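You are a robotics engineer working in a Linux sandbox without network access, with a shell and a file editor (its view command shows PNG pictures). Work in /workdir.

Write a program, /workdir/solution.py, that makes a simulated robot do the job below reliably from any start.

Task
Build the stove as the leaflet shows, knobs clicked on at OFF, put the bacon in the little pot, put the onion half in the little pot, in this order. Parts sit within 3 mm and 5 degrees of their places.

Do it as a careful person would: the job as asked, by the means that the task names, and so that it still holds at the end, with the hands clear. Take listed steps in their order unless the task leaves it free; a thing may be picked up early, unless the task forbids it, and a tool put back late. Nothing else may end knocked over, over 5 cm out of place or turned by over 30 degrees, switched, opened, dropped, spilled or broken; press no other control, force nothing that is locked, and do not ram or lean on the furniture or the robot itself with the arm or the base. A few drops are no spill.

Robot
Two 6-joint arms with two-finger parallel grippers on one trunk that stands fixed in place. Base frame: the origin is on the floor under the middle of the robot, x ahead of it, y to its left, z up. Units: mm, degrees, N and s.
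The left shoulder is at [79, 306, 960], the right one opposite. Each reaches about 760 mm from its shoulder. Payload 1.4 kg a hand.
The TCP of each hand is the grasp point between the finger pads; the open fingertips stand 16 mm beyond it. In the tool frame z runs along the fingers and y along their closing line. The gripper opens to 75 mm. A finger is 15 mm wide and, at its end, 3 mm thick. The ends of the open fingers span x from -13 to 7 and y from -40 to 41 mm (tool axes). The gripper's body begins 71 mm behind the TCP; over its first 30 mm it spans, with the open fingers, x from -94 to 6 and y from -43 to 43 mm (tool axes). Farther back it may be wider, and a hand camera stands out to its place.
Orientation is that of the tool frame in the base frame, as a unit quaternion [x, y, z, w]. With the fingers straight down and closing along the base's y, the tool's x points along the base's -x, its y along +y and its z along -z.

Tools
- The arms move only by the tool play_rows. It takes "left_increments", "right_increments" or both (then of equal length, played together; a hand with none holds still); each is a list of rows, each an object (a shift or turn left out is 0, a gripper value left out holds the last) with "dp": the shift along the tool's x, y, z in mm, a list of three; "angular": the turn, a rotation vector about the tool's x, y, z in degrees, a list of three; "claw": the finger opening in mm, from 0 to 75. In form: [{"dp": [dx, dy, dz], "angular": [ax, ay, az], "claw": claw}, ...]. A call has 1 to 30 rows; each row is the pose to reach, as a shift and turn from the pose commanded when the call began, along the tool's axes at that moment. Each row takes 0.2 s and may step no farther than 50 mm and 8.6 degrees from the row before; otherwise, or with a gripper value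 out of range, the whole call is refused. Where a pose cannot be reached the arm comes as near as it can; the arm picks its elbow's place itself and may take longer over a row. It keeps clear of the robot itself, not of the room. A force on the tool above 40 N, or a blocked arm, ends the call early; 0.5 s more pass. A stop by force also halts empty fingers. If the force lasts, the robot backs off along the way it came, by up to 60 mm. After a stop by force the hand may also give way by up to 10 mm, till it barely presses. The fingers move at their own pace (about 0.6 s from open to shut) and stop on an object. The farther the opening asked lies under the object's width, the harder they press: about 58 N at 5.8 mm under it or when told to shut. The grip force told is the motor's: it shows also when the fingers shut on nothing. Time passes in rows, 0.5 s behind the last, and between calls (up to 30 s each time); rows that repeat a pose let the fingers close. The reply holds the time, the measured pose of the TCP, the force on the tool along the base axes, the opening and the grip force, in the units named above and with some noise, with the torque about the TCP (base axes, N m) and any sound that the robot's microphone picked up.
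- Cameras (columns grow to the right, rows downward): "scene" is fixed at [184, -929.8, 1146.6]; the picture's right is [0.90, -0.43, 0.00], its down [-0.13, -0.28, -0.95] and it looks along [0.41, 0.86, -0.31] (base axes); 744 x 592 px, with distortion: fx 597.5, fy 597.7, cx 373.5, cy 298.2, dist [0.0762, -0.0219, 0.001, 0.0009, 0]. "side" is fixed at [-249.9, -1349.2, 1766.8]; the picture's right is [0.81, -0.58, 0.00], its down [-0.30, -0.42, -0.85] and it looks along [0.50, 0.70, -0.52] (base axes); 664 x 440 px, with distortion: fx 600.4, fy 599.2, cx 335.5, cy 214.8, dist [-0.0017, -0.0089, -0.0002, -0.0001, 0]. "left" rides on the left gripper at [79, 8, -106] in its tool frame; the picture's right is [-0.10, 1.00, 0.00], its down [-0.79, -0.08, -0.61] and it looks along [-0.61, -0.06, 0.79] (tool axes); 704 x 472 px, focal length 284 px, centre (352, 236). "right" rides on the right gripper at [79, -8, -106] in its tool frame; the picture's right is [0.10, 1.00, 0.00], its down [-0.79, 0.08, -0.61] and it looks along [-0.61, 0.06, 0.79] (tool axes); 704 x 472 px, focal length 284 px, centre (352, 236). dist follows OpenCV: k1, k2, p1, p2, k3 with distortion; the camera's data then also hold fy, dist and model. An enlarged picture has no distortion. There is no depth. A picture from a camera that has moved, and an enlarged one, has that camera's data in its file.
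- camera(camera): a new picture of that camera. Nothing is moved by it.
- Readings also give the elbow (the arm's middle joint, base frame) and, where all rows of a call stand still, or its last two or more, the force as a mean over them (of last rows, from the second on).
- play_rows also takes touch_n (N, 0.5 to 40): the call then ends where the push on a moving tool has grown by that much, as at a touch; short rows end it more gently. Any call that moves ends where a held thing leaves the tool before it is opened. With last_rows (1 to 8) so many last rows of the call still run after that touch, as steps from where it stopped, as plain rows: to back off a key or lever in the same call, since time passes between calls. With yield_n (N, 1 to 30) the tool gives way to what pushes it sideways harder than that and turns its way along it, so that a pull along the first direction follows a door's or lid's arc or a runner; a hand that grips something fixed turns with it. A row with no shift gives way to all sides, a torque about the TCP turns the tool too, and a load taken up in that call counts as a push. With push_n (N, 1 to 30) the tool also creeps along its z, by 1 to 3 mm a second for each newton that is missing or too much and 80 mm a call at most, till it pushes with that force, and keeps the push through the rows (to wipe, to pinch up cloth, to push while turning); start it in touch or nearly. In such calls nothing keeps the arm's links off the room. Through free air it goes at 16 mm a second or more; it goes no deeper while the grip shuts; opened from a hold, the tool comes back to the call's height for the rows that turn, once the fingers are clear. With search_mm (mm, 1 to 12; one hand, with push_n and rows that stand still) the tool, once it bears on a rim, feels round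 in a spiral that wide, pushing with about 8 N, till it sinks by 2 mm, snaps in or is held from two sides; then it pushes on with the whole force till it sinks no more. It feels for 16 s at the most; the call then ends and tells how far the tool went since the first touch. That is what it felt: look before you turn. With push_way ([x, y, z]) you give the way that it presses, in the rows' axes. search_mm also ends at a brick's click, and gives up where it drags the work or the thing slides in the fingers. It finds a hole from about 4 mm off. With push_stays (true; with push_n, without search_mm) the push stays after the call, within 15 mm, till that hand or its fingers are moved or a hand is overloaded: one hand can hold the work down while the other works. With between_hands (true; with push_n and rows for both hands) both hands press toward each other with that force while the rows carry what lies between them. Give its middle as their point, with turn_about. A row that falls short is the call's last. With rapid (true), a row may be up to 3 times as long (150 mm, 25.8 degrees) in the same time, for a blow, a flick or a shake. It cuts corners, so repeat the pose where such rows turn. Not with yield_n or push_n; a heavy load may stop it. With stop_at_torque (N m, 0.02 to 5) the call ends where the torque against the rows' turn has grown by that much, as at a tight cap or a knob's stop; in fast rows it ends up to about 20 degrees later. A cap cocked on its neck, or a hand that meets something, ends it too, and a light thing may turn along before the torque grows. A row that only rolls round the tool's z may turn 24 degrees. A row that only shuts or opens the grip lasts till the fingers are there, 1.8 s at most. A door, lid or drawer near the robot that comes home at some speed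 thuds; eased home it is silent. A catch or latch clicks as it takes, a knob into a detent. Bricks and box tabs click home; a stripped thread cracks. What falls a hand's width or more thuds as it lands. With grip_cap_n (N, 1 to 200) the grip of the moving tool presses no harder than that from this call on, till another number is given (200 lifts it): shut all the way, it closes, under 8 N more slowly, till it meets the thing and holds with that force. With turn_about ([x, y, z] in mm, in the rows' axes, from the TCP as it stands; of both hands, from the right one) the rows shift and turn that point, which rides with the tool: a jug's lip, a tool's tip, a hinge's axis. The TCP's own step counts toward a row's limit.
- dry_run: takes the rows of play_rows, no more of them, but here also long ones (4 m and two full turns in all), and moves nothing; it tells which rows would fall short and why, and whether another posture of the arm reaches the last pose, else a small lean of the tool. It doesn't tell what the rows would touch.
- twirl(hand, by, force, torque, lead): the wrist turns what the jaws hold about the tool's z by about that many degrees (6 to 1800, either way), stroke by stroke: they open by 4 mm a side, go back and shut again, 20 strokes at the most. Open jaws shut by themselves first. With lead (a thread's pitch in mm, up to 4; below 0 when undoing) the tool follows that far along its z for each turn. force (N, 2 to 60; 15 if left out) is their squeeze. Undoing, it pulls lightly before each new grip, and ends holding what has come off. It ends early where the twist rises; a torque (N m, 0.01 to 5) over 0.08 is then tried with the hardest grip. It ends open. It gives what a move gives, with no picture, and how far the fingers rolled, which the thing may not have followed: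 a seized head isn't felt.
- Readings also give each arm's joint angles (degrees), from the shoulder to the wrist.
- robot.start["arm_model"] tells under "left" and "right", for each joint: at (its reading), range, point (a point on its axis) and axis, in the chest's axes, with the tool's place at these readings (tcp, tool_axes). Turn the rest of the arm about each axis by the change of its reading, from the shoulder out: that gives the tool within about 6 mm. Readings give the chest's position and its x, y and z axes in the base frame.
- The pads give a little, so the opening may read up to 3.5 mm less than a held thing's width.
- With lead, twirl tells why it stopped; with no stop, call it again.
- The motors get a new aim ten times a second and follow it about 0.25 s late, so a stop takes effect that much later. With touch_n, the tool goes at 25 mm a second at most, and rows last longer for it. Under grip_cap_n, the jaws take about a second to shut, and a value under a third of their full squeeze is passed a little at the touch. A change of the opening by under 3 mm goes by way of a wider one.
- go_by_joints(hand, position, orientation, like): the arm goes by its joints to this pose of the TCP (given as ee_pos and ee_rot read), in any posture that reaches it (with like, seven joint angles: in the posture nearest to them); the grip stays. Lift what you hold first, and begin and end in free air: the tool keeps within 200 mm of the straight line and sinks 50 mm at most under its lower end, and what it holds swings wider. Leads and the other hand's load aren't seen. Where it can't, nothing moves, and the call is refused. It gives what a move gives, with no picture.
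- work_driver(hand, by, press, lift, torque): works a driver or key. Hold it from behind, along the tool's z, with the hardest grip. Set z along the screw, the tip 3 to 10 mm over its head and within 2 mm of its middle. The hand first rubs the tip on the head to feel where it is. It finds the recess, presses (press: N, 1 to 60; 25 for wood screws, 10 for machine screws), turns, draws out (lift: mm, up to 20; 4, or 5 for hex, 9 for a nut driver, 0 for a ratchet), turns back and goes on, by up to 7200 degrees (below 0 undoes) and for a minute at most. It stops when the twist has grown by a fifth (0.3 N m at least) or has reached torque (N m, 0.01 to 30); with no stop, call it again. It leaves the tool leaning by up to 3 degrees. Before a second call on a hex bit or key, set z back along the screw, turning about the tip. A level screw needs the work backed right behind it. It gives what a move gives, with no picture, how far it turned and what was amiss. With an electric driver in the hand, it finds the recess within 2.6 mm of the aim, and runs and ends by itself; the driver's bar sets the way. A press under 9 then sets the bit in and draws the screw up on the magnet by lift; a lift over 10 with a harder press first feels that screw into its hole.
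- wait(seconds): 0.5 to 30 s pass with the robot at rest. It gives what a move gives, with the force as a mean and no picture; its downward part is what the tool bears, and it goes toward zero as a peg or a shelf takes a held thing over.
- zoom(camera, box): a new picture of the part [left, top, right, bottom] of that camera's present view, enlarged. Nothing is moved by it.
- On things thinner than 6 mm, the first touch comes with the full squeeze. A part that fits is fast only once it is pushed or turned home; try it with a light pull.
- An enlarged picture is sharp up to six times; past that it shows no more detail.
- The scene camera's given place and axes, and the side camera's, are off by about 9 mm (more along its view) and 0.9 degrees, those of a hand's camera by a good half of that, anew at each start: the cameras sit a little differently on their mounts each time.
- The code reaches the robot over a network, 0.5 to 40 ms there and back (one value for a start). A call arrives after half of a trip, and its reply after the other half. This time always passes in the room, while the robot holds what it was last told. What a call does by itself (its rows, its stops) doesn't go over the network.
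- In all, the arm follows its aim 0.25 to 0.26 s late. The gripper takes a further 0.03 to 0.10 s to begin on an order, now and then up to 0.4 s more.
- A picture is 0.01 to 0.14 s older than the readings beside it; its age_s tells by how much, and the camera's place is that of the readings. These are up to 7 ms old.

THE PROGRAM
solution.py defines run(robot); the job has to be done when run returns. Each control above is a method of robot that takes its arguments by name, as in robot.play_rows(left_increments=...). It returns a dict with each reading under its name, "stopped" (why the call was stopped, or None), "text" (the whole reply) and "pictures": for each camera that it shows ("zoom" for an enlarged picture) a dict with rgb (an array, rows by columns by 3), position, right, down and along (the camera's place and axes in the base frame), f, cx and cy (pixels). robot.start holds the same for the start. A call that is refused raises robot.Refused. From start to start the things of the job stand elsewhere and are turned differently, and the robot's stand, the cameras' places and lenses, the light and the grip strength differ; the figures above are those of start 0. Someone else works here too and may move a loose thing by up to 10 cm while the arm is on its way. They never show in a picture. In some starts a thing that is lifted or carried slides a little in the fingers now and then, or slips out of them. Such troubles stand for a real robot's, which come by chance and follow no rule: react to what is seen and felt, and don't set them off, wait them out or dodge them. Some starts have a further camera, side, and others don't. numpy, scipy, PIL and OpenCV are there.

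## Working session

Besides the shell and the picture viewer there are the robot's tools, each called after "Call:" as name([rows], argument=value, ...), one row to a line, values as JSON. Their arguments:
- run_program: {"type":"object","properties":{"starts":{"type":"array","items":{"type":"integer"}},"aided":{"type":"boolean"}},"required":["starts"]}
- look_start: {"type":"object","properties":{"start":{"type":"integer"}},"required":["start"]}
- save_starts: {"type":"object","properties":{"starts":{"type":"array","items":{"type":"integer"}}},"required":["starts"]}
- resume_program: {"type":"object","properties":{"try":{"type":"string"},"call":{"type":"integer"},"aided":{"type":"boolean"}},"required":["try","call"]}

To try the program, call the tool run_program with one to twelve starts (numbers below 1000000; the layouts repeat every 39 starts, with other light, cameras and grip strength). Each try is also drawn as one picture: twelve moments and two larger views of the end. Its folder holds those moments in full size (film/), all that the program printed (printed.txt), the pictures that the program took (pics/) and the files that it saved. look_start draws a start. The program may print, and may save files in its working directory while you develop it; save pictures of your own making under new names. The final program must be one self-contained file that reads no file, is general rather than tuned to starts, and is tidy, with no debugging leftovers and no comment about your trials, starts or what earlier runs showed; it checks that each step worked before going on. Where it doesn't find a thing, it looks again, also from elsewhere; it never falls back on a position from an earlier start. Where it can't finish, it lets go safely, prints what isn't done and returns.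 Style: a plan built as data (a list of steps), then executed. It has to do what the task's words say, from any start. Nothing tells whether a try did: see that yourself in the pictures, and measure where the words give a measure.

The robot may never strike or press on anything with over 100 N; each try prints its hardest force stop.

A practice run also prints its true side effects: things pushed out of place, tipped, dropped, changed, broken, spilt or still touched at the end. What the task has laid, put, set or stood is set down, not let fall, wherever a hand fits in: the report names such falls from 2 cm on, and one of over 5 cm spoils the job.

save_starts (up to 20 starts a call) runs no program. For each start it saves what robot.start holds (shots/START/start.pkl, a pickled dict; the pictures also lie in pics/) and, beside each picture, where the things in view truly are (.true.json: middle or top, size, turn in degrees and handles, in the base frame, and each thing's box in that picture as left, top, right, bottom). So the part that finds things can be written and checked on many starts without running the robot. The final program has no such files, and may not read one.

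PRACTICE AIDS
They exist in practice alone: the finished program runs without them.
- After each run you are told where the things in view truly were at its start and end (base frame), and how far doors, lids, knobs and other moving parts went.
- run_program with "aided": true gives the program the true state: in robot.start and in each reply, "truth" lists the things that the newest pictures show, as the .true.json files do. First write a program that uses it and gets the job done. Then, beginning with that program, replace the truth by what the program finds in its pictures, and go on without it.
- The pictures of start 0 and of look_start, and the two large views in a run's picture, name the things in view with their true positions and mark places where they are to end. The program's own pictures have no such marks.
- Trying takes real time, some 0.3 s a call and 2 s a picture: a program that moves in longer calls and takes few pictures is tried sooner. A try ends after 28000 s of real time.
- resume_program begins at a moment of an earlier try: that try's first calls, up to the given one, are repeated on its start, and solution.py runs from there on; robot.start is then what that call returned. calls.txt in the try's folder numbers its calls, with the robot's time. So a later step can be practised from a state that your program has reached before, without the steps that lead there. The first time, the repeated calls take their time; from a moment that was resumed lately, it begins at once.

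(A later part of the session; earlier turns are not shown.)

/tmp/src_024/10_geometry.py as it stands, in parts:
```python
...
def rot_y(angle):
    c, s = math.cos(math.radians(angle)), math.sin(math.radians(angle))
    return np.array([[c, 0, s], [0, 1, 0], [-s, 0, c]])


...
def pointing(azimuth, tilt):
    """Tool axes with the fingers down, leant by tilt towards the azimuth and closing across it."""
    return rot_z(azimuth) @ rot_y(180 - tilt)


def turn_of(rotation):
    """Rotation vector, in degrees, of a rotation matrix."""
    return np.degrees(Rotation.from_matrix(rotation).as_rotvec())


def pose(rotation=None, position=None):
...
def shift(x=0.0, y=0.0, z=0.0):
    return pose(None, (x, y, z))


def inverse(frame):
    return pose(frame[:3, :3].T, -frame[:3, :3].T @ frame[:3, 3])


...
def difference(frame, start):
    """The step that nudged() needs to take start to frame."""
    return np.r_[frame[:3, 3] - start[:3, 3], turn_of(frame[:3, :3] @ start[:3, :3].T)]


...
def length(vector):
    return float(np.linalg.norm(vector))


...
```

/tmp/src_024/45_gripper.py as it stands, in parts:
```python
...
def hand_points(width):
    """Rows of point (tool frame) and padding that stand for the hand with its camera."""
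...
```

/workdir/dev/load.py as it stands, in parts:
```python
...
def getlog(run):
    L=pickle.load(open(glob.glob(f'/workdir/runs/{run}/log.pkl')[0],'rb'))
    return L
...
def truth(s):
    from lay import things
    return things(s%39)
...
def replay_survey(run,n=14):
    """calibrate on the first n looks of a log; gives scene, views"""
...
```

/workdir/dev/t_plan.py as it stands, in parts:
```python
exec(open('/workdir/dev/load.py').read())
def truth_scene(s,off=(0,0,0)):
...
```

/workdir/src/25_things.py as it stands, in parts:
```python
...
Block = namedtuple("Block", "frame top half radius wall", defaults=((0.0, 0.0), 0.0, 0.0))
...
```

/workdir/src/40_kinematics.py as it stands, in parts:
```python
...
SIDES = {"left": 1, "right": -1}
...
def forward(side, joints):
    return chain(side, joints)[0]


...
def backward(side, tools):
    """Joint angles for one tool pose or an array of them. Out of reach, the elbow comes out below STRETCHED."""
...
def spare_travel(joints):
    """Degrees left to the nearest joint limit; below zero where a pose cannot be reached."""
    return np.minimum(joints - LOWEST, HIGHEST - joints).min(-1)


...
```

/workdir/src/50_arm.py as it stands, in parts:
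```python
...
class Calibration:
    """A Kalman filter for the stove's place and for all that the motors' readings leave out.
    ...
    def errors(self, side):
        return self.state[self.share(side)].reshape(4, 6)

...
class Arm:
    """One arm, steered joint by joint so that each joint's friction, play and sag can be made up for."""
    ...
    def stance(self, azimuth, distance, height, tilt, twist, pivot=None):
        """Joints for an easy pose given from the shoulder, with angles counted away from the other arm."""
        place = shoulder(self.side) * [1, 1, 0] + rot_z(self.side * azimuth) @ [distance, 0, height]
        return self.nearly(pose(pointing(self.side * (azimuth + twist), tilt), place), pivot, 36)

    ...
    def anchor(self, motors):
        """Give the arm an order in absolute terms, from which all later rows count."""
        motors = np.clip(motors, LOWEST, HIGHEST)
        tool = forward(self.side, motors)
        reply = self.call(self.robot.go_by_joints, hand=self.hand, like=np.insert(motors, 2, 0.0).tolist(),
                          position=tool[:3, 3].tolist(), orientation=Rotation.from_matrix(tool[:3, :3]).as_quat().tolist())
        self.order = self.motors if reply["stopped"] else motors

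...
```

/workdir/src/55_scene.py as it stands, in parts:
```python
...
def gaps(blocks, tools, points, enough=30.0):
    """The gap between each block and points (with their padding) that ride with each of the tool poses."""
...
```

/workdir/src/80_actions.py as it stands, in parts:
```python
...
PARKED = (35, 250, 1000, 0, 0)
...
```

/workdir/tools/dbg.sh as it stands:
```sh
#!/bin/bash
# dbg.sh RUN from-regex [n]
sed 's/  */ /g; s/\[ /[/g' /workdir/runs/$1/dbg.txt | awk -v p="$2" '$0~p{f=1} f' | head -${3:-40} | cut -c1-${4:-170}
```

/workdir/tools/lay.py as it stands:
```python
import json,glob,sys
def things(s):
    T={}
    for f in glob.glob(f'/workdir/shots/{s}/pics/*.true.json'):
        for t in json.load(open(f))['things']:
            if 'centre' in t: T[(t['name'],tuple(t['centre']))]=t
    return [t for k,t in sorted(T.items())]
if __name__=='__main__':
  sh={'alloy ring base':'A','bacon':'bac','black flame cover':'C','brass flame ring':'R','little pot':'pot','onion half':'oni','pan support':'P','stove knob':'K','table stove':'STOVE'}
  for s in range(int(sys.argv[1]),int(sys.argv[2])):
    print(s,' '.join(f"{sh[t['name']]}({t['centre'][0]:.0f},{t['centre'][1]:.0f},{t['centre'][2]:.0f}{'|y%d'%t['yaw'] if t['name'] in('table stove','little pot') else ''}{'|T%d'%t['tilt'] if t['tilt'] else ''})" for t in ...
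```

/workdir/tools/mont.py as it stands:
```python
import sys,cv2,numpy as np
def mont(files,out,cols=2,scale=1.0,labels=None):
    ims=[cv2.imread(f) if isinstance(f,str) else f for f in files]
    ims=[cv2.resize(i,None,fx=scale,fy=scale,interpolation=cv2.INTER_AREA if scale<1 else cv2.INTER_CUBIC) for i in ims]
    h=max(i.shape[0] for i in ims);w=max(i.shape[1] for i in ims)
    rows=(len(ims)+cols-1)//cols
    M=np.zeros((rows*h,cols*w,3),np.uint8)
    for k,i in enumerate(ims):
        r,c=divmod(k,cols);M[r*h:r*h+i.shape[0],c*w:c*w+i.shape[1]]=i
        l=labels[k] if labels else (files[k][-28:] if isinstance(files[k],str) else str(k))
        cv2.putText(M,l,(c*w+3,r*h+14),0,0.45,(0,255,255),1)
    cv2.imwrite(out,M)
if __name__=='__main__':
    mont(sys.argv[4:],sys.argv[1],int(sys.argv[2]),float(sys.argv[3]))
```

View /workdir/view/f.png

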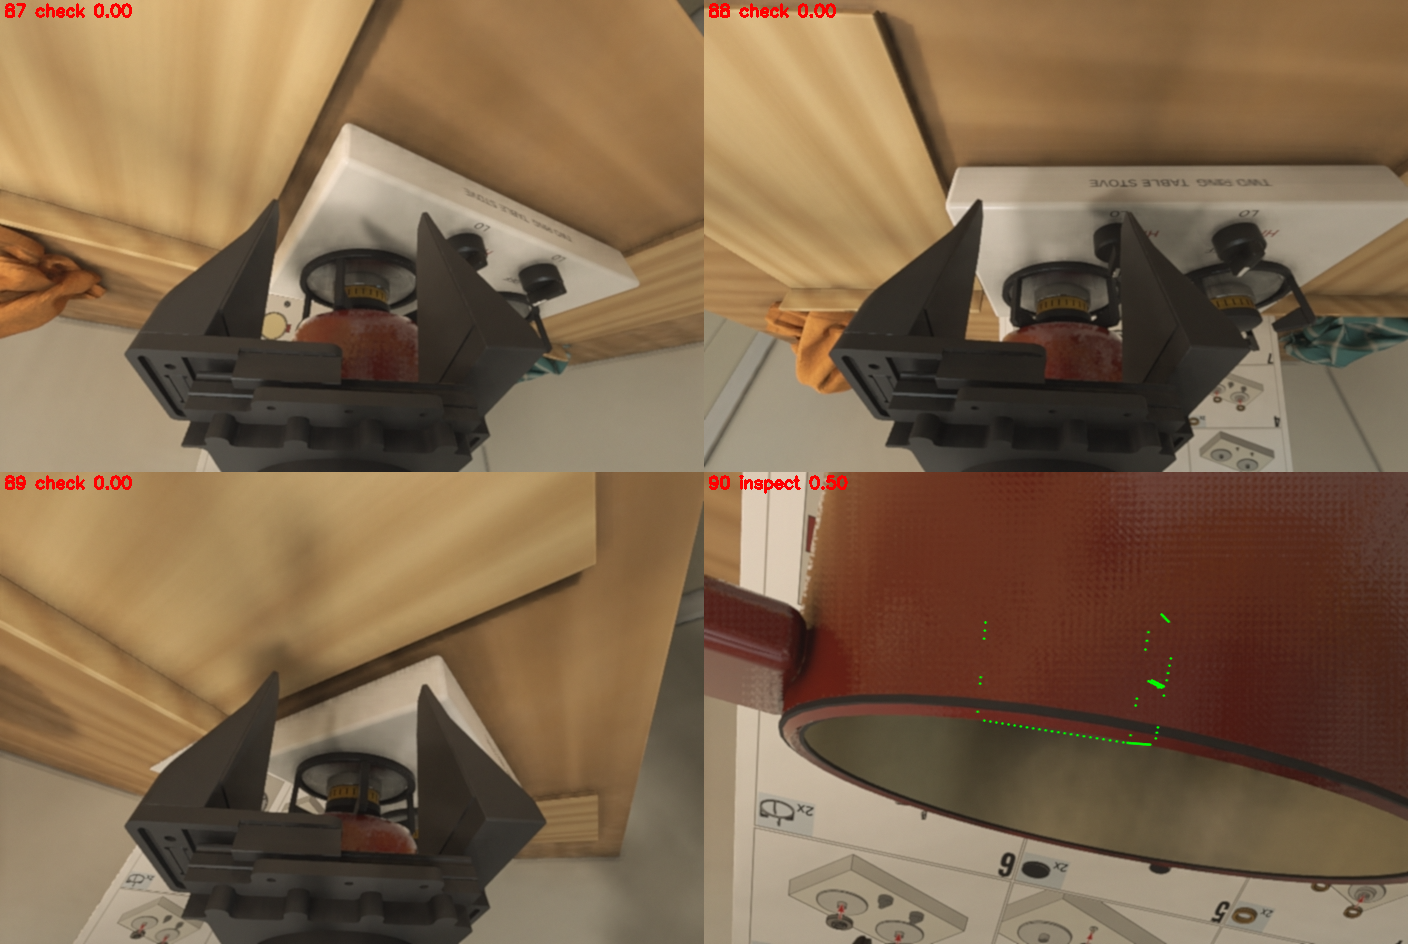

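```bash
cd /workdir && tools/dbg.sh 025_start2 "survey" 30 200; echo; cat runs/025_start16/printed.txt; tools/dbg.sh 025_start16 "^survey" 70 170
```

```text
survey [395.93 181.62 799.18 94.33] ((little pot [456.66 -175.07 756.65]) (brass ring [215.46 162.64 748.32]) (brass ring [483.75 408.17 759.97]) (pan support [250.84 552.85 757.46]) (pan support [437
STEP click the left knob on at OFF 110.84
 leg knob left 6.70 tilt 0.00 final True [63.92 58.11 63.75 57.46 89.51 -96.59] [17.73 50.65 68.34 61.33 89.7 41.87]
 inspect #15 knob 0.78 227 [0.34 -5.56 -2.76 0.25 -0.3 1.55] lean 0.64 z 756.36
 leg knob left 4.51 tilt 0.00 final True [64.34 60.26 60.3 58.87 89.91 -94.63] [17.73 50.65 68.34 61.33 89.7 41.87]
 take miss [-0.6 -0.49 -0.02 0.16 0.06 0.11]
 gripped 30.60 32 59.50 [-0.5 -0.56 -0.46 0.31 -0.36 0.12]
 in hand #16 knob 0.70 169 [0.92 0.04 0.45 -0.16 0.3 0.67] lean 0.57 z 835.80
 stove 0.72 389.30 [3.48 -3.09 -1.39 -0.06 0.1 0.07]
 line up [0. 1.21 0. 0.18 -0.01 0. ]
 lowered [0.51 -0.74 -0.63 -0.26 -0.33 0.06] (-4.20 1.20 2.40)
 REPLY None (heard: snap) (heard)
 push 6 [0.92 0.18 -0.88 0.18 -0.2 -0.03] (1.70 -0.20 5.90)
 stove 0.72 369.00 [2.48 -1.45 2.7 0.07 0.14 0.1 ]
 check #17 knob 0.72 226 [-0.43 -0.58 -0.06 0.36 0.34 0.9 ] lean 0.49 z 799.47
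 TRUE knob [-0.03 0.25] z 809.00 yaw 0.00 tilt 0
STEP click the right knob on at OFF 177.61
 leg knob right 385.58 tilt 45.00 final False [38.63 30.22 120.67 40.58 81.84 33.53] [65.06 60.64 84.91 73.75 113.14 -26.7 ]
TROUBLE the knob cannot be carried to its place from where it seems to be
STEP click the right knob on at OFF 185.04
candidate knob [225. -105.32 744.22] 0.73 0.29 [228.28 -111.96 752.23] 27.20 46.74
candidate knob [415. -5.32 756.12] 0.47 0.25 [400.67 5.6 744.15] 0.33 166.48
candidate knob [305. 14.68 744.22] 0.30 0.23 [315.38 20.71 744.24] 0.30 98.64
candidate knob [335. 14.68 744.22] 0.29 0.24 [303.27 25.33 795.76] 0.17 -86.63
 examine #20 knob 0.77 0 [-0.21 4.58 -0.23 -14.19 -29.96 54.92] lean 31.86 z 752.00
 leg knob right 264.90 tilt 45.00 final False [35.78 30.74 122.86 35.37 78.56 37.3 ] [65.07 61.1 84.81 73.4 113.14 -26.7 ]
TROUBLE the knob cannot be carried to its place from where it seems to be
STEP click the right knob on at OFF 224.42
candidate knob [225. -105.32 744.22] 0.93 0.65 [227.66 -107.12 751.74] 31.20 59.74
candidate knob [530. 209.68 744.22] 0.65 0.00 [530. 209.68 744.22] 0.00 0.00

the fingers did not get round the knob
the fingers did not get round the knob
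no hold on the knob was found
survey [436.14 126.86 793.45 -89.63] ((little pot [492.68 -290.49 750.68]) (brass ring [258.89 184.63 741.81]) (brass ring [526.29 -101.68 749.46]) (pan support [446.23 5
STEP click the left knob on at OFF 126.53
 leg knob left 8.30 tilt 10.00 final True [52.7 65.01 55.31 57.12 79.95 107.78] [24.86 39.67 92.58 58.08 90.23 -4.88]
 inspect #16 knob 0.81 224 [-2.99 -0.75 -0.5 -0.3 0.45 -1.78] lean 0.49 z 749.50
 leg knob left 5.99 tilt 10.00 final True [52.77 65.58 54.44 57.73 79.33 106.06] [24.86 39.67 92.58 58.08 90.23 -4.88]
 take miss [-0.46 0.34 -2.12 -0.09 -0.09 -0.22]
 take miss [0.35 -0.81 1.42 -0.42 -0.34 -0.22]
 gripped 30.50 32 60.40 [-0.78 0.68 1.43 -0.31 -0.26 -0.22]
 in hand #17 knob 0.74 168 [-0.79 0.02 -1.68 0.06 -0.01 0.22] lean 0.09 z 832.47
 stove 0.65 330.40 [-0.4 -0.27 -0.59 0.01 -0.01 -0.05]
 line up [0. 1.91 0. 0.28 0.04 0. ]
 line up [0. 1.91 0. -0.03 0.04 0. ]
 lowered [0.3 -0.2 0.93 -0.02 0.2 0.19] (0.30 -0.30 3.70)
 REPLY None (heard: snap) (heard)
 push 6 [0.84 -0.37 -1.26 -0.06 -0.12 -0. ] (-3.10 1.20 3.80)
 stove 0.76 198.10 [0.16 -0.41 0.37 0.09 0.27 0.14]
 check #18 knob 0.61 223 [0.41 -0.02 0.26 1.31 0.45 1.81] lean 1.38 z 796.96
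 TRUE knob [0. 0.] z 809.00 yaw 0.00 tilt 0
STEP click the right knob on at OFF 187.97
 leg knob left 17.82 tilt 41.00 final True [64.15 68.64 50.14 52.34 48.79 -76.47] [48.74 21.52 122.26 19.26 127.18 63.37]
 inspect #19 knob 0.69 213 [-4.19 -2.24 1.75 0.38 0.31 -0.55] lean 0.53 z 742.28
 leg knob left 14.47 tilt 41.00 final True [64.62 69.88 47.9 53.87 48.66 -76.57] [48.75 21.97 122.48 18.6 127.18 63.38]
 REPLY None (left hand out of reach, approached as far as the arm can: row 5 (row 5: the arm would meet the robot's body; short by 10.0 mm and 1.0 degrees)) ()
 take miss [1.81 -3.27 27.84 -0.75 -0.48 -0.03]
TROUBLE the fingers did not get round the knob
STEP click the right knob on at OFF 203.58
 leg knob right 21.92 tilt 27.00 final False [30.2 39.8 118.3 49.3 91.64 -5.12] [65.33 57.7 79.76 65.24 104.39 -31.91]
 inspect #20 knob 0.76 220 [3.84 2.27 -0.85 -0.11 0.06 0.42] lean 0.51 z 741.43
 leg knob left 25.80 tilt 41.00 final True [64.1 69.27 48.68 53.7 48.55 -76.68] [48.74 21.52 122.26 19.26 127.18 63.37]
 inspect #21 knob 0.71 213 [-3.6 -2.15 0.71 0.12 -0.24 -0.2 ] lean 0.44 z 742.15
 leg knob left 22.60 tilt 41.00 final True [64.65 69.56 48.54 53.29 48.86 -76.27] [48.75 21.97 122.48 18.6 127.18 63.38]
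 REPLY None (left hand out of reach, approached as far as the arm can: row 3 (row 3: the arm would meet the robot's body; short by 4.0 mm and 0.0 degrees)) ()
 take miss [-0.32 -0.86 29.26 0.24 0.28 -0.06]
TROUBLE the fingers did not get round the knob
STEP click the right knob on at OFF 257.39
 leg knob right 22.02 tilt 27.00 final False [30.32 39.71 118.4 49.14 91.75 -5.16] [65.33 57.7 79.76 65.24 104.39 -31.91]
 inspect #22 knob 0.77 220 [3.52 1.83 -0.92 -0.27 0.28 0.28] lean 0.49 z 741.23
 leg knob left 33.84 tilt 41.00 final True [64.09 69.15 49.03 53.29 48.45 -76.56] [48.74 21.52 122.26 19.26 127.18 63.37]
 inspect #23 knob 0.69 213 [-3.82 -1.88 0.86 0.34 -0.36 -0.23] lean 0.47 z 742.08
 leg knob right 22.15 tilt 27.00 final False [30.35 39.58 118.59 48.97 91.74 -5.19] [65.33 57.7 79.76 65.24 104.39 -31.91]
 inspect #24 knob 0.79 220 [4.08 1.68 -0.84 -0.32 0.42 0.18] lean 0.55 z 741.25
 leg knob left 33.91 tilt 41.00 final True [64.06 69.37 48.58 53.62 48.4 -76.66] [48.74 21.52 122.26 19.26 127.18 63.37]
 inspect #25 knob 0.67 214 [-3.95 -2.03 0.91 0.18 -0.39 -0.37] lean 0.36 z 742.16
 leg knob right 22.01 tilt 27.00 final False [30.26 39.65 118.51 49.08 91.79 -5.05] [65.33 57.7 79.76 65.24 104.39 -31.91]
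 inspect #26 knob 0.73 220 [3.95 2.29 -1.08 -0.26 0.34 0.71] lean 0.49 z 741.08
TROUBLE no hold on the knob was found
STEP click the right knob on at OFF 367.56
 leg knob left 33.81 tilt 41.00 final True [64.06 68.85 49.68 52.66 48.46 -76.21] [48.74 21.52 122.26 19.26 127.18 63.37]
 inspect #27 knob 0.71 213 [-4.13 -1.81 1.03 0.28 -0.09 -0.6 ] lean 0.52 z 742.11
 leg knob left 23.02 tilt 27.00 final True [61.2 64.53 64.07 43.52 63.4 108.85] [55.4 29.38 116.04 32.49 115.98 -94.77]
 inspect #28 knob 0.77 213 [-0.32 1.27 -1.62 -0.41 -0.17 0.28] lean 0.23 z 740.49
 leg knob left 23.92 tilt 27.00 final True [61.17 63.84 66.01 41.7 63.39 109.14] [55.4 29.38 116.04 32.49 115.98 -94.77]
 take miss [0.01 0.57 -0.54 -0.14 0.15 0. ]
 gripped 30.30 32 60.00 [-0.28 0.28 -0.45 -0.21 0.18 -0.01]
 in hand #29 knob 0.65 170 [0.26 0.19 -1.45 0.01 0.2 -0.62] lean 0.28 z 833.71
 stove 0.69 554.20 [-1.34 -2.24 -0.18 -0.33 -0.09 -0.19]
 line up [0. 1.73 0. 0.24 0.07 0. ]
 line up [0. 1.74 0. -0.38 0.1 0. ]
 line up [0. 1.75 0. 0.03 0.11 0. ]
 lowered [4.8 -0.78 12.35 0.78 -2.19 -0.2 ] (-2.60 -1.00 9.10)
 lowered [5.65 -2.14 12.28 0.99 -2.93 -0.48] (-4.10 0.70 10.90)
 in hand #30 knob 0.66 154 [-0.19 -0.26 0.16 1.06 0.11 -0.45] lean 3.34 z 835.29
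 stove 0.69 585.40 [0.48 0.38 0.28 -0.13 0.04 0.08]
 line up [0. 1.7 0. 0.04 -0.32 0. ]
 line up [0. 1.73 0. 0.15 -0.22 0. ]
 line up [0. 1.73 0. 0.15 -0.12 0. ]
 lowered [2.44 -0.57 1.06 -0.22 -0.39 0.02] (-0.70 0.40 2.80)
 REPLY None (heard: snap) (heard)
 push 6 [-0.69 -0.76 -1.46 -0.26 0.36 -0.08] (1.30 0.10 1.20)
 stove 0.67 612.50 [0.48 0.12 0.51 -0.09 0.14 0.05]
```

```bash
cd /workdir && ls shots/2 shots/2/pics; python - <<'E'
import cv2,glob
a=cv2.imread(glob.glob('shots/2/pics/*scene.png')[0]); b=cv2.imread(glob.glob('start0/pics/*side.png')[0])
import numpy as np
b=cv2.resize(b,None,fx=a.shape[0]/b.shape[0],fy=a.shape[0]/b.shape[0])
cv2.imwrite('view/f.png',np.hstack([a,b]))
E
grep -rl dry_run dev tools | head; python tools/lay.py 2 3; python tools/lay.py 16 17
```

```text
shots/2:
pics
start.pkl

shots/2/pics:
000_left.json
000_left.png
000_left.true.json
000_right.json
000_right.png
000_right.true.json
000_scene.json
000_scene.png
000_scene.true.json
000_side.json
000_side.png
000_side.true.json
2 A(285,405,758) A(377,405,758) bac(258,-317,753) C(235,-198,755|T27) C(462,-48,756) R(237,158,746) R(513,398,755) pot(468,-188,777|y-90) oni(350,-266,763) P(282,549,774) P(470,548,774) K(232,-117,760|T32) K(343,-128,762) STOVE(418,173,775|y93)
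16 A(265,76,749) A(335,356,758) bac(278,-248,762) C(265,-379,747) C(391,-150,756) R(259,184,746) R(522,-102,755) pot(486,-295,777|y39) oni(348,-265,763) P(289,511,774) P(447,514,774) K(219,-217,753) K(324,-160,762) STOVE(435,125,775|y-90)
```

View /workdir/view/f.png

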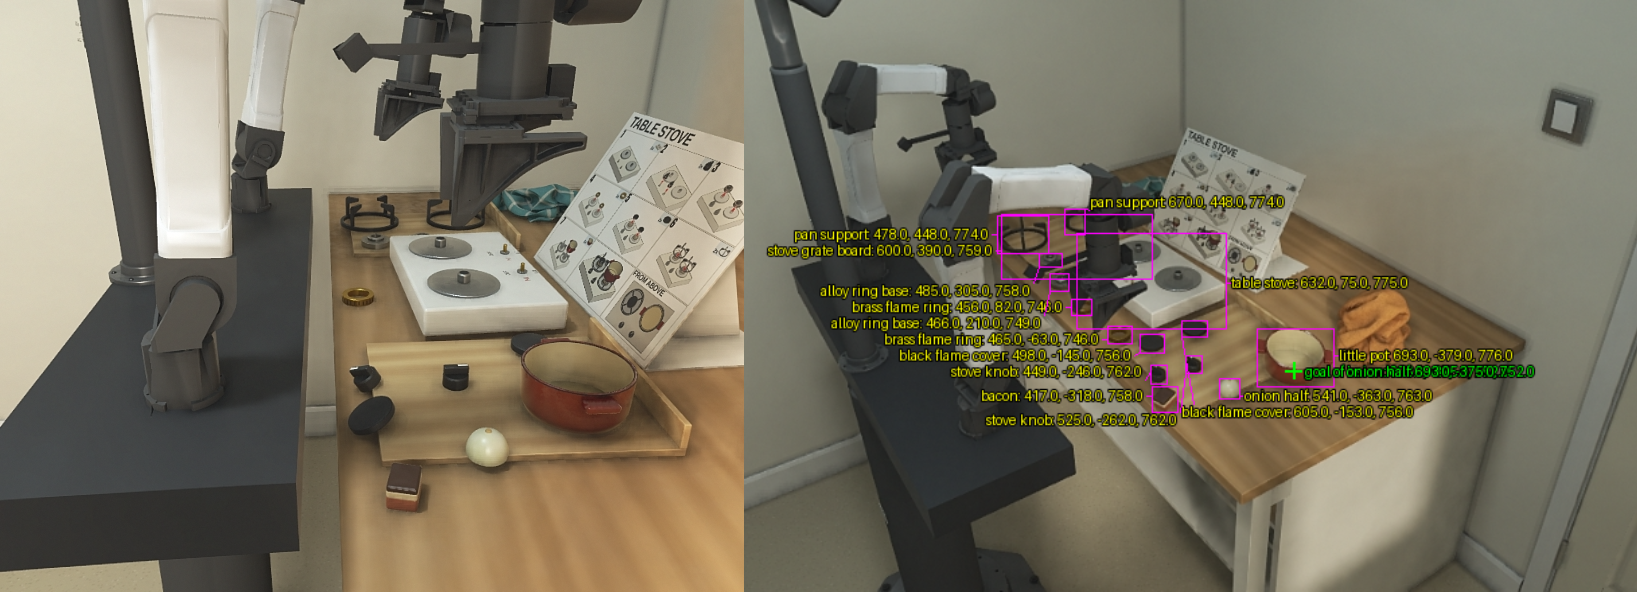

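```bash
cd /workdir && cat tools/build.py; cat > dev/x_dry.py <<'E'
def run(robot):
    cal=Calibration(); arms=[Arm(robot,h,cal) for h in SIDES]; out=[]
    for a in arms: a.anchor(a.stance(*PARKED))
    rng=np.random.default_rng(0); t0=time.time()
    while time.time()-t0<420 and len(out)<2500:
        a=arms[rng.integers(2)]
        p=np.array([rng.uniform(195,290),rng.uniform(-450,550),rng.uniform(745,800)])
        R=rot_y(-rng.uniform(0,1)**3*30)@pointing(rng.uniform(-130,130),rng.uniform(-30,53))
        T=pose(R,p); q=backward(a.side,T)
        if spare_travel(q)<4: continue
        deck=[Block(shift(30),850,(120,400),0)]
        g=gaps(deck,T[None],hand_points(40),enough=100.)[0,0]
        if not -15<g<70: continue
        o=inverse(forward(a.side,a.order)); rows=[]
        for M in (shift(z=120)@T,T):
            m=o@M; rows.append({'dp':m[:3,3].tolist(),'angular':turn_of(m[:3,:3]).tolist(),'claw':40.0})
        try: r=robot.dry_run(**{a.hand+'_increments':rows}); r={k:v for k,v in r.items() if k!='pictures'}
        except robot.Refused as e: r={'text':'REFUSED '+str(e)}
        out.append((a.side,T,g,r))
        if len(out)<4: print(g,r)
    pickle.dump(out,open('dry.pkl','wb')); print(len(out))
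E
python tools/build.py dev/x_dry.py
```

```text
import glob,sys
final='final' in sys.argv
extra=[a for a in sys.argv[1:] if a.endswith('.py')]
text=''.join(open(f).read() for f in sorted(glob.glob('/workdir/src/*.py')))
if final: text=''.join(l for l in text.splitlines(True) if not l.rstrip().endswith('#DBG')).rstrip()+'\n'
else: text+='\n\n'+open('/workdir/dev/debug.py').read()+''.join('\n\n'+open(f).read() for f in extra)
open('/workdir/solution.py','w').write(text); compile(text,'solution.py','exec'); print(len(text.splitlines()),'lines')
2094 lines
```

Call:
run_program(starts=[2])

```text
start 2: the program ran to its end; ended at 32 s after 2143 calls; force stops 0; side effects: none; picture: runs/026_start2/film.png
truly, at the start (base frame, mm): table stove middle [418.0, 173.0, 775.0], turned 93.0 degrees; alloy ring base middle [285.0, 405.0, 758.0], turned -90.0 degrees; brass flame ring middle [513.0, 398.0, 755.0], turned -46.0 degrees; black flame cover middle [235.0, -198.0, 755.0], turned -121.0 degrees; pan support middle [282.0, 549.0, 774.0], turned -175.0 degrees; alloy ring base middle [377.0, 405.0, 758.0], turned -90.0 degrees; brass flame ring middle [237.0, 158.0, 746.0], turned -59.0 degrees; black flame cover middle [462.0, -48.0, 756.0], turned -90.0 degrees; pan support middle [470.0, 548.0, 774.0], turned -45.0 degrees; little pot middle [468.0, -188.0, 777.0], turned -90.0 degrees; stove knob middle [232.0, -117.0, 760.0], turned 58.0 degrees; stove knob middle [343.0, -128.0, 762.0], turned -90.0 degrees; bacon middle [258.0, -317.0, 753.0], turned -105.0 degrees; little pot top [468.0, -188.0, 753.0], turned 90.0 degrees; onion half middle [350.0, -266.0, 763.0], turned -143.0 degrees; stove grate board middle [400.0, 490.0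, 759.0], turned -90.0 degrees
truly, at the end (base frame, mm): table stove middle [418.0, 173.0, 775.0], turned 93.0 degrees; alloy ring base middle [285.0, 405.0, 758.0], turned -90.0 degrees; brass flame ring middle [513.0, 398.0, 755.0], turned -46.0 degrees; black flame cover middle [235.0, -198.0, 755.0], turned -121.0 degrees; pan support middle [282.0, 549.0, 774.0], turned -175.0 degrees; alloy ring base middle [377.0, 405.0, 758.0], turned -90.0 degrees; brass flame ring middle [237.0, 158.0, 746.0], turned -59.0 degrees; black flame cover middle [462.0, -48.0, 756.0], turned -90.0 degrees; pan support middle [470.0, 548.0, 774.0], turned -45.0 degrees; little pot middle [468.0, -188.0, 777.0], turned -90.0 degrees; stove knob middle [232.0, -117.0, 760.0], turned 58.0 degrees; stove knob middle [343.0, -128.0, 762.0], turned -90.0 degrees; bacon middle [258.0, -317.0, 753.0], turned -105.0 degrees; little pot top [468.0, -188.0, 753.0], turned 90.0 degrees; onion half middle [350.0, -266.0, 763.0], turned -143.0 degrees; stove grate board middle [400.0, 490.0, 759.0], turned -90.0 degrees
28.604708330399262 {'stopped': None, 'text': 'every row is in reach', 'every row is in reach': ''}
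48.30271797264197 {'stopped': None, 'text': 'every row is in reach', 'every row is in reach': ''}
43.70331905257015 {'stopped': None, 'text': 'every row is in reach', 'every row is in reach': ''}
2141
```

```bash
cd /workdir && export OMP_NUM_THREADS=1 OPENBLAS_NUM_THREADS=1 && cat > dev/t_dry.py <<'E'
exec(open('/workdir/dev/load.py').read())
from collections import Counter
D=pickle.load(open('/workdir/runs/026_start2/dry.pkl','rb'))
print(Counter(re.sub(r'[\d.]+','N',r['text'])[:150] for *_,r in D).most_common(12))
bad=np.array(["body" in r['text'] for *_,r in D]); ok=np.array([r['text']=='every row is in reach' for *_,r in D]); g=np.array([d[2] for d in D])
for a in range(-15,70,5):
    m=(g>=a)&(g<a+5); print(a,m.sum(),bad[m].sum(),ok[m].sum())
for d,b in zip(D,bad):
    if b and d[2]>25: print(d[0],d[1][:3,3],backward(d[0],d[1]),round(d[2]),d[3]['text'][-90:])
E
python dev/t_dry.py | cut -c1-900 | head -60
```

```text
[('every row is in reach', 1504), ("left hand would fall short: row N (row N: the arm would meet the robot's body; short by N mm and N degrees; no clear posture reaches the last pose fro", 279), ("right hand would fall short: row N (row N: the arm would meet the robot's body; short by N mm and N degrees; no clear posture reaches the last pose fr", 257), ('left hand would fall short: row N (row N: joint N at its end (N is at the shoulder); short by N mm and N degrees; another posture of the arm reaches t', 19), ('right hand would fall short: row N (row N: joint N at its end (N is at the shoulder); short by N mm and N degrees; another posture of the arm reaches ', 18), ("right hand would fall short: row N (row N: the arm would meet the robot's body; short by N mm and N degrees; another posture of the arm reaches the la", 15), ("left hand would fall short: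 row N (row N: the arm would meet t
-15 95 92 0
-10 118 99 13
-5 144 97 46
0 153 80 69
5 158 87 68
10 164 72 90
15 165 27 132
20 149 11 134
25 161 7 148
30 147 3 140
35 136 1 131
40 137 1 132
45 115 0 111
50 95 0 93
55 90 0 90
60 60 0 57
65 54 0 50
1 [216.16 458.5  787.96] [-59.23  11.94 142.07  25.92  85.13  62.79] 27 rom here; it does with the tool turned by [-13.0, -8.0, -1.0] degrees about the base axes)
1 [226.58 465.52 753.94] [-51.49  10.73 157.94  -0.43  66.26 -99.97] 26 from here; it does with the tool turned by [-8.0, 11.0, -5.0] degrees about the base axes)
1 [216.14 426.88 750.75] [-60.77  34.77 130.87  32.63  73.62  40.48] 32 from here; it does with the tool turned by [-15.0, -4.0, 0.0] degrees about the base axes)
-1 [ 215.64 -266.96  796.2 ] [ 11.85   0.72 150.53  26.53  90.18   1.18] 32 body; short by 102.0 mm and 0.0 degrees; another posture of the arm reaches the last pose)
1 [246.44 414.42 757.44] [-45.23  15.74 148.18  14.36  86.75  74.52] 28 from here; it does with the tool turned by [-14.0, 4.0, -1.0] degrees about the base axes)
1 [207.18 477.74 771.  ] [-50.13   9.31 148.61  14.29  76.15 -72.78] 28 from here; it does with the tool turned by [-13.0, 6.0, -4.0] degrees about the base axes)
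1 [255.8  428.1  776.71] [-44.81   4.54 156.88   3.82  88.67  79.66] 27 from here; it does with the tool turned by [-14.0, 3.0, -2.0] degrees about the base axes)
1 [208.14 299.53 797.27] [ -2.83   6.77 146.05  33.17  89.23   7.26] 45  body; short by 77.0 mm and 0.0 degrees; another posture of the arm reaches the last pose)
1 [211.45 489.09 770.17] [-78.08  18.85 152.54   3.61  35.83 -85.98] 36 from here; it does with the tool turned by [-9.0, 2.0, -12.0] degrees about the base axes)
-1 [ 251.27 -449.28  799.29] [-63.53   9.42 151.51   8.79  65.72  64.87] 30 e from here; it does with the tool turned by [8.0, 12.0, 4.0] degrees about the base axes)
-1 [ 236.52 -426.75  751.14] [-17.13  21.11 145.74  21.58 128.13 104.14] 28  from here; it does with the tool turned by [6.0, 10.0, -9.0] degrees about the base axes)
-1 [ 195.43 -398.61  780.77] [-44.55  19.97 137.61  34.63  80.96  -1.83] 26 e from here; it does with the tool turned by [0.0, 14.0, 4.0] degrees about the base axes)
```

```bash
cd /workdir && export OMP_NUM_THREADS=1 OPENBLAS_NUM_THREADS=1 && cat > dev/t_dry.py <<'E'
exec(open('/workdir/dev/load.py').read())
D=pickle.load(open('/workdir/runs/026_start2/dry.pkl','rb'))
D=[d for d in D if d[3]['text']=='every row is in reach' or ('body' in d[3]['text'] and 'another posture' not in d[3]['text'])]
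bad=np.array(["body" in r['text'] for *_,r in D]); T=np.array([d[1] for d in D]); P=hand_points(40)
cam=P[:,0]>15; arm=(P[:,3]>=40); fing=(P[:,3]==0); body=~cam&~arm&~fing
from scipy.optimize import minimize
def parts(x,top,hy,rnd=True):
    W=P[:,:3]@T[:,:3,:3].transpose(0,2,1)+T[:,None,:3,3]
    o=np.stack([W[...,0]-x,np.abs(W[...,1])-hy,W[...,2]-top],-1)
    d=(np.linalg.norm(np.maximum(o,0),axis=-1)+np.minimum(o.max(-1),0) if rnd else o.max(-1))-P[:,3]
    return np.stack([d[:,m].min(1) for m in (cam,arm,fing,body)],1)
for rnd in (True,False):
  def loss(v):
    g=(parts(*v[:3],rnd)-np.r_[v[3:6],0]).min(1); return np.mean(np.logaddexp(0,np.where(bad,g,-g)/2))
  r=minimize(loss,[165,865,415,0,0,0],method='Powell'); v=r.x; G=parts(*v[:3],rnd)-np.r_[v[3:6],0]; g=G.min(1)
  print(rnd,v,r.fun,(bad!=(g<0)).mean(),np.bincount(G.argmin(1)))
  print(' bad with g>3',np.sort(g[bad&(g>3)]).round(),' ok with g<-5',np.sort(g[~bad&(g<-5)]).round()[:40])
E
python dev/t_dry.py | cut -c1-400 | head -60
```

```text
True [165.21 857.58 435.05 -14.18 -19.43  11.17] 0.10134870537673986 0.0340632603406326 [768   5 420 862]
 bad with g>3 [ 3.  3.  3.  3.  4.  5.  5.  5.  6.  6.  6.  7.  8. 10. 10. 10. 14. 14. 15.]  ok with g<-5 [-8. -7. -6.]
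False [164.85 855.91 434.08 -13.03 -22.87  11.39] 0.1002220125910777 0.031143552311435525 [814   8 414 819]
 bad with g>3 [ 4.  4.  4.  4.  4.  5.  6.  6.  6.  6.  7.  7. 10. 10. 14. 14. 15.]  ok with g<-5 [-8. -7. -6.]
```

```bash
cd /workdir && export OMP_NUM_THREADS=1 OPENBLAS_NUM_THREADS=1 && cat > dev/t_nom.py <<'E'
exec(open('/workdir/dev/load.py').read())
for run in sorted(glob.glob('/workdir/runs/02[45]_*')):
    run=run.split('/')[-1]
    try: L=getlog(run)
    except Exception as e: continue
    s=int(run.split('start')[1]); T=truth(s); st=[t for t in T if t['name']=='table stove'][0]
    sv=[n for n in L['notes'] if n.startswith('survey')][0]
    est=np.array(sv.split('[')[1].split(']')[0].split(),float)
    out=[]
    for h in SIDES:
        d=[difference(l['tool'],forward(SIDES[h],l['angles'])) for l in L['looks'][14:] if l['h']==h and l['tool'][0,3]<400 and l['tool'][2,3]<900]
        out.append(np.mean(d,0).round(1) if d else None)
    print(run,'stove est-true',(est[:3]-[*st['centre'][:2],792]).round(),'scene-nominal',*out)
E
python dev/t_nom.py
```

```text
024_start0 stove est-true [18. -3. -1.] scene-nominal None None
024_start1 stove est-true [14.  2. -0.] scene-nominal [12.9 -1.3  6.8 -1.4 -2.5  2.1] [ 9.1 13.   2.8  2.4 -4.6 -1.1]
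024_start2 stove est-true [-22.   9.   8.] scene-nominal [ 8.3 40.6 -3.   6.8  3.9  2.7] [-7.8 12.1  3.5  1.1 -1.   0.1]
024_start3 stove est-true [3. 3. 1.] scene-nominal [ 4.1  2.8  4.4 -1.  -0.8  5. ] [-2.   4.2  2.7  0.9 -0.6 -6.3]
024_start4 stove est-true [-2. -1.  3.] scene-nominal [ 1.8 -1.3  6.4 -0.  -1.2  0. ] None
024_start5 stove est-true [-1.  2.  3.] scene-nominal [ 3.5  2.1  3.  -0.7  0.5 -1.4] [ 5.   5.   4.  -0.  -3.7  5.4]
025_start0 stove est-true [16. -2.  1.] scene-nominal None None
025_start1 stove est-true [14.  2. -1.] scene-nominal [12.4 -1.2  8.  -1.7 -2.1  2.2] [12.4 -4.4  3.  -1.7 -3.4 -0.5]
025_start16 stove est-true [1. 2. 1.] scene-nominal [ 3.9  4.8  1.3 -0.2  0.8  0.6] [ 4.1  5.7  0.6  2.  -2.4  1.6]
025_start2 stove est-true [-22.   9.   7.] scene-nominal [ 7.9 40.1 -5.   6.8  4.   2.7] None
025_start5 stove est-true [-1.  2.  3.] scene-nominal [ 4.6  2.1  2.7 -0.6  0.4 -1.4] None
025_start6 stove est-true [-3. -4.  1.] scene-nominal [-2.4 -4.6  4.6  1.  -2.1 -1.9] None
```

```bash
cd /workdir && export OMP_NUM_THREADS=1 OPENBLAS_NUM_THREADS=1 && cat > dev/t_nom.py <<'E'
exec(open('/workdir/dev/load.py').read())
for run in sorted(glob.glob('/workdir/runs/025_*')):
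    run=run.split('/')[-1]
    L=getlog(run)
    s=int(run.split('start')[1]); T=[t for t in truth(s) if t['name'] in ('stove knob','alloy ring base','brass flame ring','black flame cover')]
    print(run)
    for name,kw,rep in L['calls']:
        if 'grip_cap_n' in kw:
            h='left' if 'left_increments' in kw else 'right'; p=np.array(rep[h+'_ee_pos'])
            t=min(T,key=lambda t:length(p-t['centre']))
            if length(p-t['centre'])<60: print('  ',h,t['name'][-5:],t['centre'],'true-read',(t['centre']-p).round()[:2],end=';')
    print()
E
python dev/t_nom.py
```

```text
025_start0
   right  knob [449.0, -246.0, 762.0] true-read [2. 1.];   right  knob [525.0, -262.0, 762.0] true-read [-2.  3.];   right  knob [525.0, -262.0, 762.0] true-read [-0.  0.];   left  base [485.0, 305.0, 758.0] true-read [5. 3.];   right  base [466.0, 210.0, 749.0] true-read [-5. 11.];   right  knob [525.0, -262.0, 762.0] true-read [  5. -43.];   left  ring [456.0, 82.0, 746.0] true-read [  2. -10.];   left  base [466.0, 210.0, 749.0] true-read [35. 28.];   right  ring [465.0, -63.0, 746.0] true-read [-1.  2.];   right  knob [525.0, -262.0, 762.0] true-read [ 10. -39.];   left cover [498.0, -145.0, 756.0] true-read [ -8. -19.];   right cover [605.0, -153.0, 756.0] true-read [4. 0.];   right  knob [525.0, -262.0, 762.0] true-read [  2. -40.];   right cover [498.0, -145.0, 756.0] true-read [9. 1.];
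025_start1
   left  knob [318.0, -197.0, 753.0] true-read [-2. -9.];   right  knob [482.0, -164.0, 762.0] true-read [1. 8.];   left  base [373.0, 138.0, 749.0] true-read [ 1. -5.];   left  base [326.0, 353.0, 755.0] true-read [ 4. -0.];   left  ring [580.0, 355.0, 755.0] true-read [3. 6.];   left  base [373.0, 138.0, 749.0] true-read [35. 31.];   left cover [562.0, -98.0, 756.0] true-read [ 4. -2.];   right cover [616.0, -178.0, 756.0] true-read [4. 3.];
025_start16
   left  knob [324.0, -160.0, 762.0] true-read [4. 6.];   left  knob [219.0, -217.0, 753.0] true-read [4. 5.];   left  base [265.0, 76.0, 749.0] true-read [2. 7.];   left  base [335.0, 356.0, 758.0] true-read [ 0. -2.];   left  ring [259.0, 184.0, 746.0] true-read [-1.  5.];   right  ring [522.0, -102.0, 755.0] true-read [3. 0.];   left cover [391.0, -150.0, 756.0] true-read [7. 6.];   right cover [265.0, -379.0, 747.0] true-read [3. 1.];   right  base [265.0, 76.0, 749.0] true-read [ 2. 57.];
025_start2
   left  knob [343.0, -128.0, 762.0] true-read [25. 42.];
025_start5
   left  knob [353.0, -33.0, 762.0] true-read [1. 6.];   left  knob [447.0, -40.0, 762.0] true-read [3. 6.];   left  base [360.0, 299.0, 749.0] true-read [2. 0.];   left  base [564.0, 508.0, 758.0] true-read [2. 2.];   left  ring [341.0, 398.0, 746.0] true-read [ 3. -1.];   left  ring [382.0, -158.0, 755.0] true-read [8. 5.];   left cover [517.0, 29.0, 756.0] true-read [5. 5.];   left cover [622.0, 2.0, 756.0] true-read [8. 2.];   left  knob [353.0, -33.0, 762.0] true-read [-19.  16.];
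025_start6
   left  knob [510.0, -132.0, 762.0] true-read [  1. -11.];   right  knob [510.0, -132.0, 762.0] true-read [ 7. -8.];   left  knob [365.0, -121.0, 753.0] true-read [-1. -8.];   left  base [404.0, 451.0, 758.0] true-read [1. 0.];   left  base [464.0, 363.0, 758.0] true-read [3. 2.];   left  ring [401.0, 89.0, 746.0] true-read [ 3. -4.];   left  ring [413.0, 199.0, 746.0] true-read [ 5. -0.];   left cover [416.0, -35.0, 749.0] true-read [ 4. -7.];   right cover [556.0, -386.0, 747.0] true-read [8. 1.];
```

```bash
cd /workdir && export OMP_NUM_THREADS=1 OPENBLAS_NUM_THREADS=1 && tools/dbg.sh 025_start2 "stove" 16; cat > dev/t_cal2.py <<'E'
exec(open('/workdir/dev/load.py').read())
for run in sys.argv[1:]:
    sc,V=replay_survey(run)
    print(run,sc.calibration.state[:4])
    for s in (1,-1): print(sc.calibration.errors(s)[:3].round(1).tolist())
    for a in (V[0].arm,V[-1].arm): print(a.hand,a.mount_score,difference(a.mount,a.nominal_mount))
E
python dev/t_cal2.py 025_start2 025_start1 025_start5 025_start0; python - <<'E'
import pickle
S=pickle.load(open('/workdir/shots/2/start.pkl','rb')); print({k:v for k,v in S.items() if k not in('pictures','text','arm_model')})
E
```

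```text
 stove 0.72 724.00 [4.01 -4.19 1.49 -0.19 -0.53 0.2 ]
 stove 0.70 715.80 [-0.46 -0.68 0.44 0.02 -0.14 0.13]
 stove 0.74 691.80 [-0.7 -0.15 0.56 -0.28 0.01 -0.04]
 stove 0.74 486.90 [-0.62 -0.39 -0.24 -0.03 0.25 -0.07]
 stove 0.60 278.20 [-2.13 1.36 -0.55 -1.43 1.06 -0.69]
 stove 0.72 410.00 [-3.61 0.4 0.69 0.06 0.54 0.12]
 stove 0.69 518.80 [0.48 0.88 0.2 0.09 -0.51 -0.05]
 stove 0.74 702.80 [36.79 -0.89 -12.4 -1.49 -0.14 2.58]
 stove 0.71 655.00 [0.38 1.22 0.45 -0.01 -0. 0.03]
 stove 0.78 721.40 [0.77 1.25 0.9 0.12 0.26 0.07]
 stove 0.92 83.30 [-3.9 3.05 -4.76 -0.1 0.12 0.13]
 stove 0.00 0 [-395.91 -181.79 -798.85 -0. -0. -94.3 ]
 stove 0.78 622.40 [2.46 -1.63 -0.2 -0.04 -0.1 -0.23]
 stove 0.71 137.70 [1.91 1.59 -2.87 -0.38 -0.25 0.24]
board 0.43 [-25.7 316.24 -51.49]
board 0.42 [-9.83 -313.72 -52.06]
025_start2 [395.95 181.65 799.13  94.33]
[[-1.8, -0.7, 1.3, 7.1, -1.3, 0.8], [10.1, 1.0, -0.7, 0.3, -0.4, 0.2], [0.0, 0.3, 0.1, 0.1, 0.1, -0.0]]
[[1.3, -0.9, 0.3, -0.3, -0.9, 2.6], [-10.0, -1.0, 0.7, -0.2, -0.9, 0.1], [-0.1, 0.2, -0.1, -0.0, 0.0, -0.0]]
left 0.8523185576097142 [-3.08  5.94 -2.93  0.25 -0.18 -0.05]
right 0.8842809678118958 [ 2.69 -1.88  2.22  0.34 -0.38 -0.19]
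025_start1 [548.89 126.88 791.31 -89.74]
[[-0.2, 0.2, 0.2, -2.7, -0.2, 2.2], [2.9, 1.5, 0.2, -0.0, -1.0, 0.0], [-0.2, 0.1, 0.0, -0.0, 0.0, -0.0]]
[[0.6, -0.3, 0.2, -4.4, 1.1, 1.7], [-3.0, -1.4, -0.5, 0.1, -0.8, 0.1], [0.1, 0.0, -0.1, -0.0, 0.0, 0.0]]
left 0.7721290336031592 [ 1.79  3.82 -5.76 -0.12  0.42 -0.34]
right 0.9163160874183243 [-3.25  6.65 -0.48 -0.49  0.13  0.34]
025_start5 [534.13 276.59 795.35 -89.51]
[[-0.9, 0.1, -0.2, 2.0, -1.9, -2.0], [6.1, -1.2, -0.3, 0.0, -0.8, 0.1], [-0.1, 0.3, 0.0, 0.1, 0.0, -0.0]]
[[0.8, 0.0, -0.3, -1.8, 1.3, -4.7], [-6.1, 1.3, -0.1, -0.1, -1.1, 0.1], [-0.0, -0.1, -0.1, -0.0, 0.0, -0.0]]
left 0.8435013045059986 [ 1.18  0.94 -6.44  0.19  0.02  0.21]
right 0.9079978353104338 [ 0.38 -1.13 -5.82 -0.25 -0.16  0.19]
025_start0 [648.46  73.51 792.83 -87.97]
[[0.7, -0.9, -0.3, -4.5, 1.4, 2.2], [-4.4, 2.8, -0.2, -0.0, 0.1, -0.1], [0.1, -0.2, -0.1, 0.1, 0.0, 0.0]]
[[-0.4, -0.0, -0.1, -2.5, -0.6, 2.9], [4.2, -2.9, -0.3, 0.1, -0.8, -0.0], [0.0, -0.1, -0.1, -0.1, 0.1, 0.0]]
left 0.8369874176867486 [ 1.03  1.07 -0.05 -0.15  0.5   0.5 ]
right 0.8821501220999711 [ 3.97  1.25 -4.75  0.12 -0.01 -0.06]
{'stopped': None, 'clock': 0.0, 'left_ee_pos': [290.8, 413.1, 971.1], 'left_ee_rot': [-0.007, 1.0, 0.002, -0.01], 'left_wrist_force': [-0.6, -0.9, 0.1], 'left_wrist_torque': [0.0, 0.0, 0.01], 'left_width': 75.3, 'left_finger_force': 0.0, 'left_joint angles': [-22.1, 6.4, 0.0, 100.0, 74.5, 90.6, -21.4], 'left_elbow': [105.5, 319.7, 1221.9], 'right_ee_pos': [305.5, -248.2, 1020.3], 'right_ee_rot': [-0.003, 1.0, 0.005, -0.001], 'right_wrist_force': [0.0, -0.4, -0.9], 'right_wrist_torque': [0.0, -0.03, -0.03], 'right_width': 75.2, 'right_finger_force': 0.0, 'right_joint angles': [9.8, 5.4, 0.0, 89.8, 84.8, 89.4, 9.5], 'right_elbow': [103.5, -294.4, 1225.0], 'chest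 position': [0.0, -0.1, 960.1], 'chest axes': [[1.0, 0.0, 0.0], [0.0, 1.0, 0.0], [0.0, 0.0, 1.0]]}
```

```bash
cd /workdir && export OMP_NUM_THREADS=1 OPENBLAS_NUM_THREADS=1 && grep "^survey" runs/025_start2/dbg.txt | sed 's/  */ /g'; cat > dev/t_x.py <<'E'
exec(open('/workdir/dev/load.py').read())
L=getlog('025_start2')
for i in (0,3,10,15,16):
    T=L['looks'][i]['truth']; T=T.get('things',T) if isinstance(T,dict) else T
    print(i,[(t['name'],t['centre']) for t in T if 'knob' in t['name'] or 'table' in t['name']])
for name,kw,rep in L['calls']:
    if 'grip_cap_n' in kw: print({k:v for k,v in rep.items() if k.startswith('left')})
E
python dev/t_x.py
```

```text
survey [395.93 181.62 799.18 94.33] ((little pot [ 456.66 -175.07 756.65]) (brass ring [215.46 162.64 748.32]) (brass ring [483.75 408.17 759.97]) (pan support [250.84 552.85 757.46]) (pan support [437.1 557.43 759.11]) (alloy base [256.94 409.58 757.01]) (alloy base [349.39 412.45 757.82]) (black cover [446.31 -38.87 754.97]) (black cover [ 224.84 -192.78 759.05]) (knob [ 327.03 -120.71 759.12]) (knob [ 222.83 -112.05 758.69]) (onion half [ 337.53 -257.04 758.22]) (bacon [ 247. -309.83 751.04]))
0 [('table stove', [418.0, 173.0, 775.0]), ('stove knob', [232.0, -117.0, 760.0]), ('stove knob', [343.0, -128.0, 762.0])]
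3 [('table stove', [418.0, 173.0, 775.0]), ('stove knob', [232.0, -117.0, 760.0]), ('stove knob', [343.0, -128.0, 762.0])]
10 [('table stove', [418.0, 173.0, 775.0]), ('stove knob', [232.0, -117.0, 760.0]), ('stove knob', [343.0, -128.0, 762.0])]
15 [('table stove', [418.0, 173.0, 775.0]), ('stove knob', [232.0, -117.0, 760.0]), ('stove knob', [343.0, -128.0, 762.0])]
16 [('table stove', [418.0, 173.0, 775.0]), ('stove knob', [232.0, -117.0, 760.0]), ('stove knob', [491.0, 136.0, 843.0])]
{'left_ee_pos': [317.8, -170.5, 787.0], 'left_ee_rot': [0.984, 0.161, 0.034, 0.072], 'left_wrist_force': [1.6, -1.6, 4.7], 'left_mean force': [0.47, -1.49, 3.16], 'left_wrist_torque': [0.01, 0.05, -0.03], 'left_width': 30.6, 'left_finger_force': 59.5, 'left_joint angles': [66.5, 60.6, 0.0, 58.6, 51.8, 91.8, -95.0], 'left_elbow': [159.8, 72.0, 1091.9], "left joints allow a turn about the tool's z of": [20.0, -60.0]}
```

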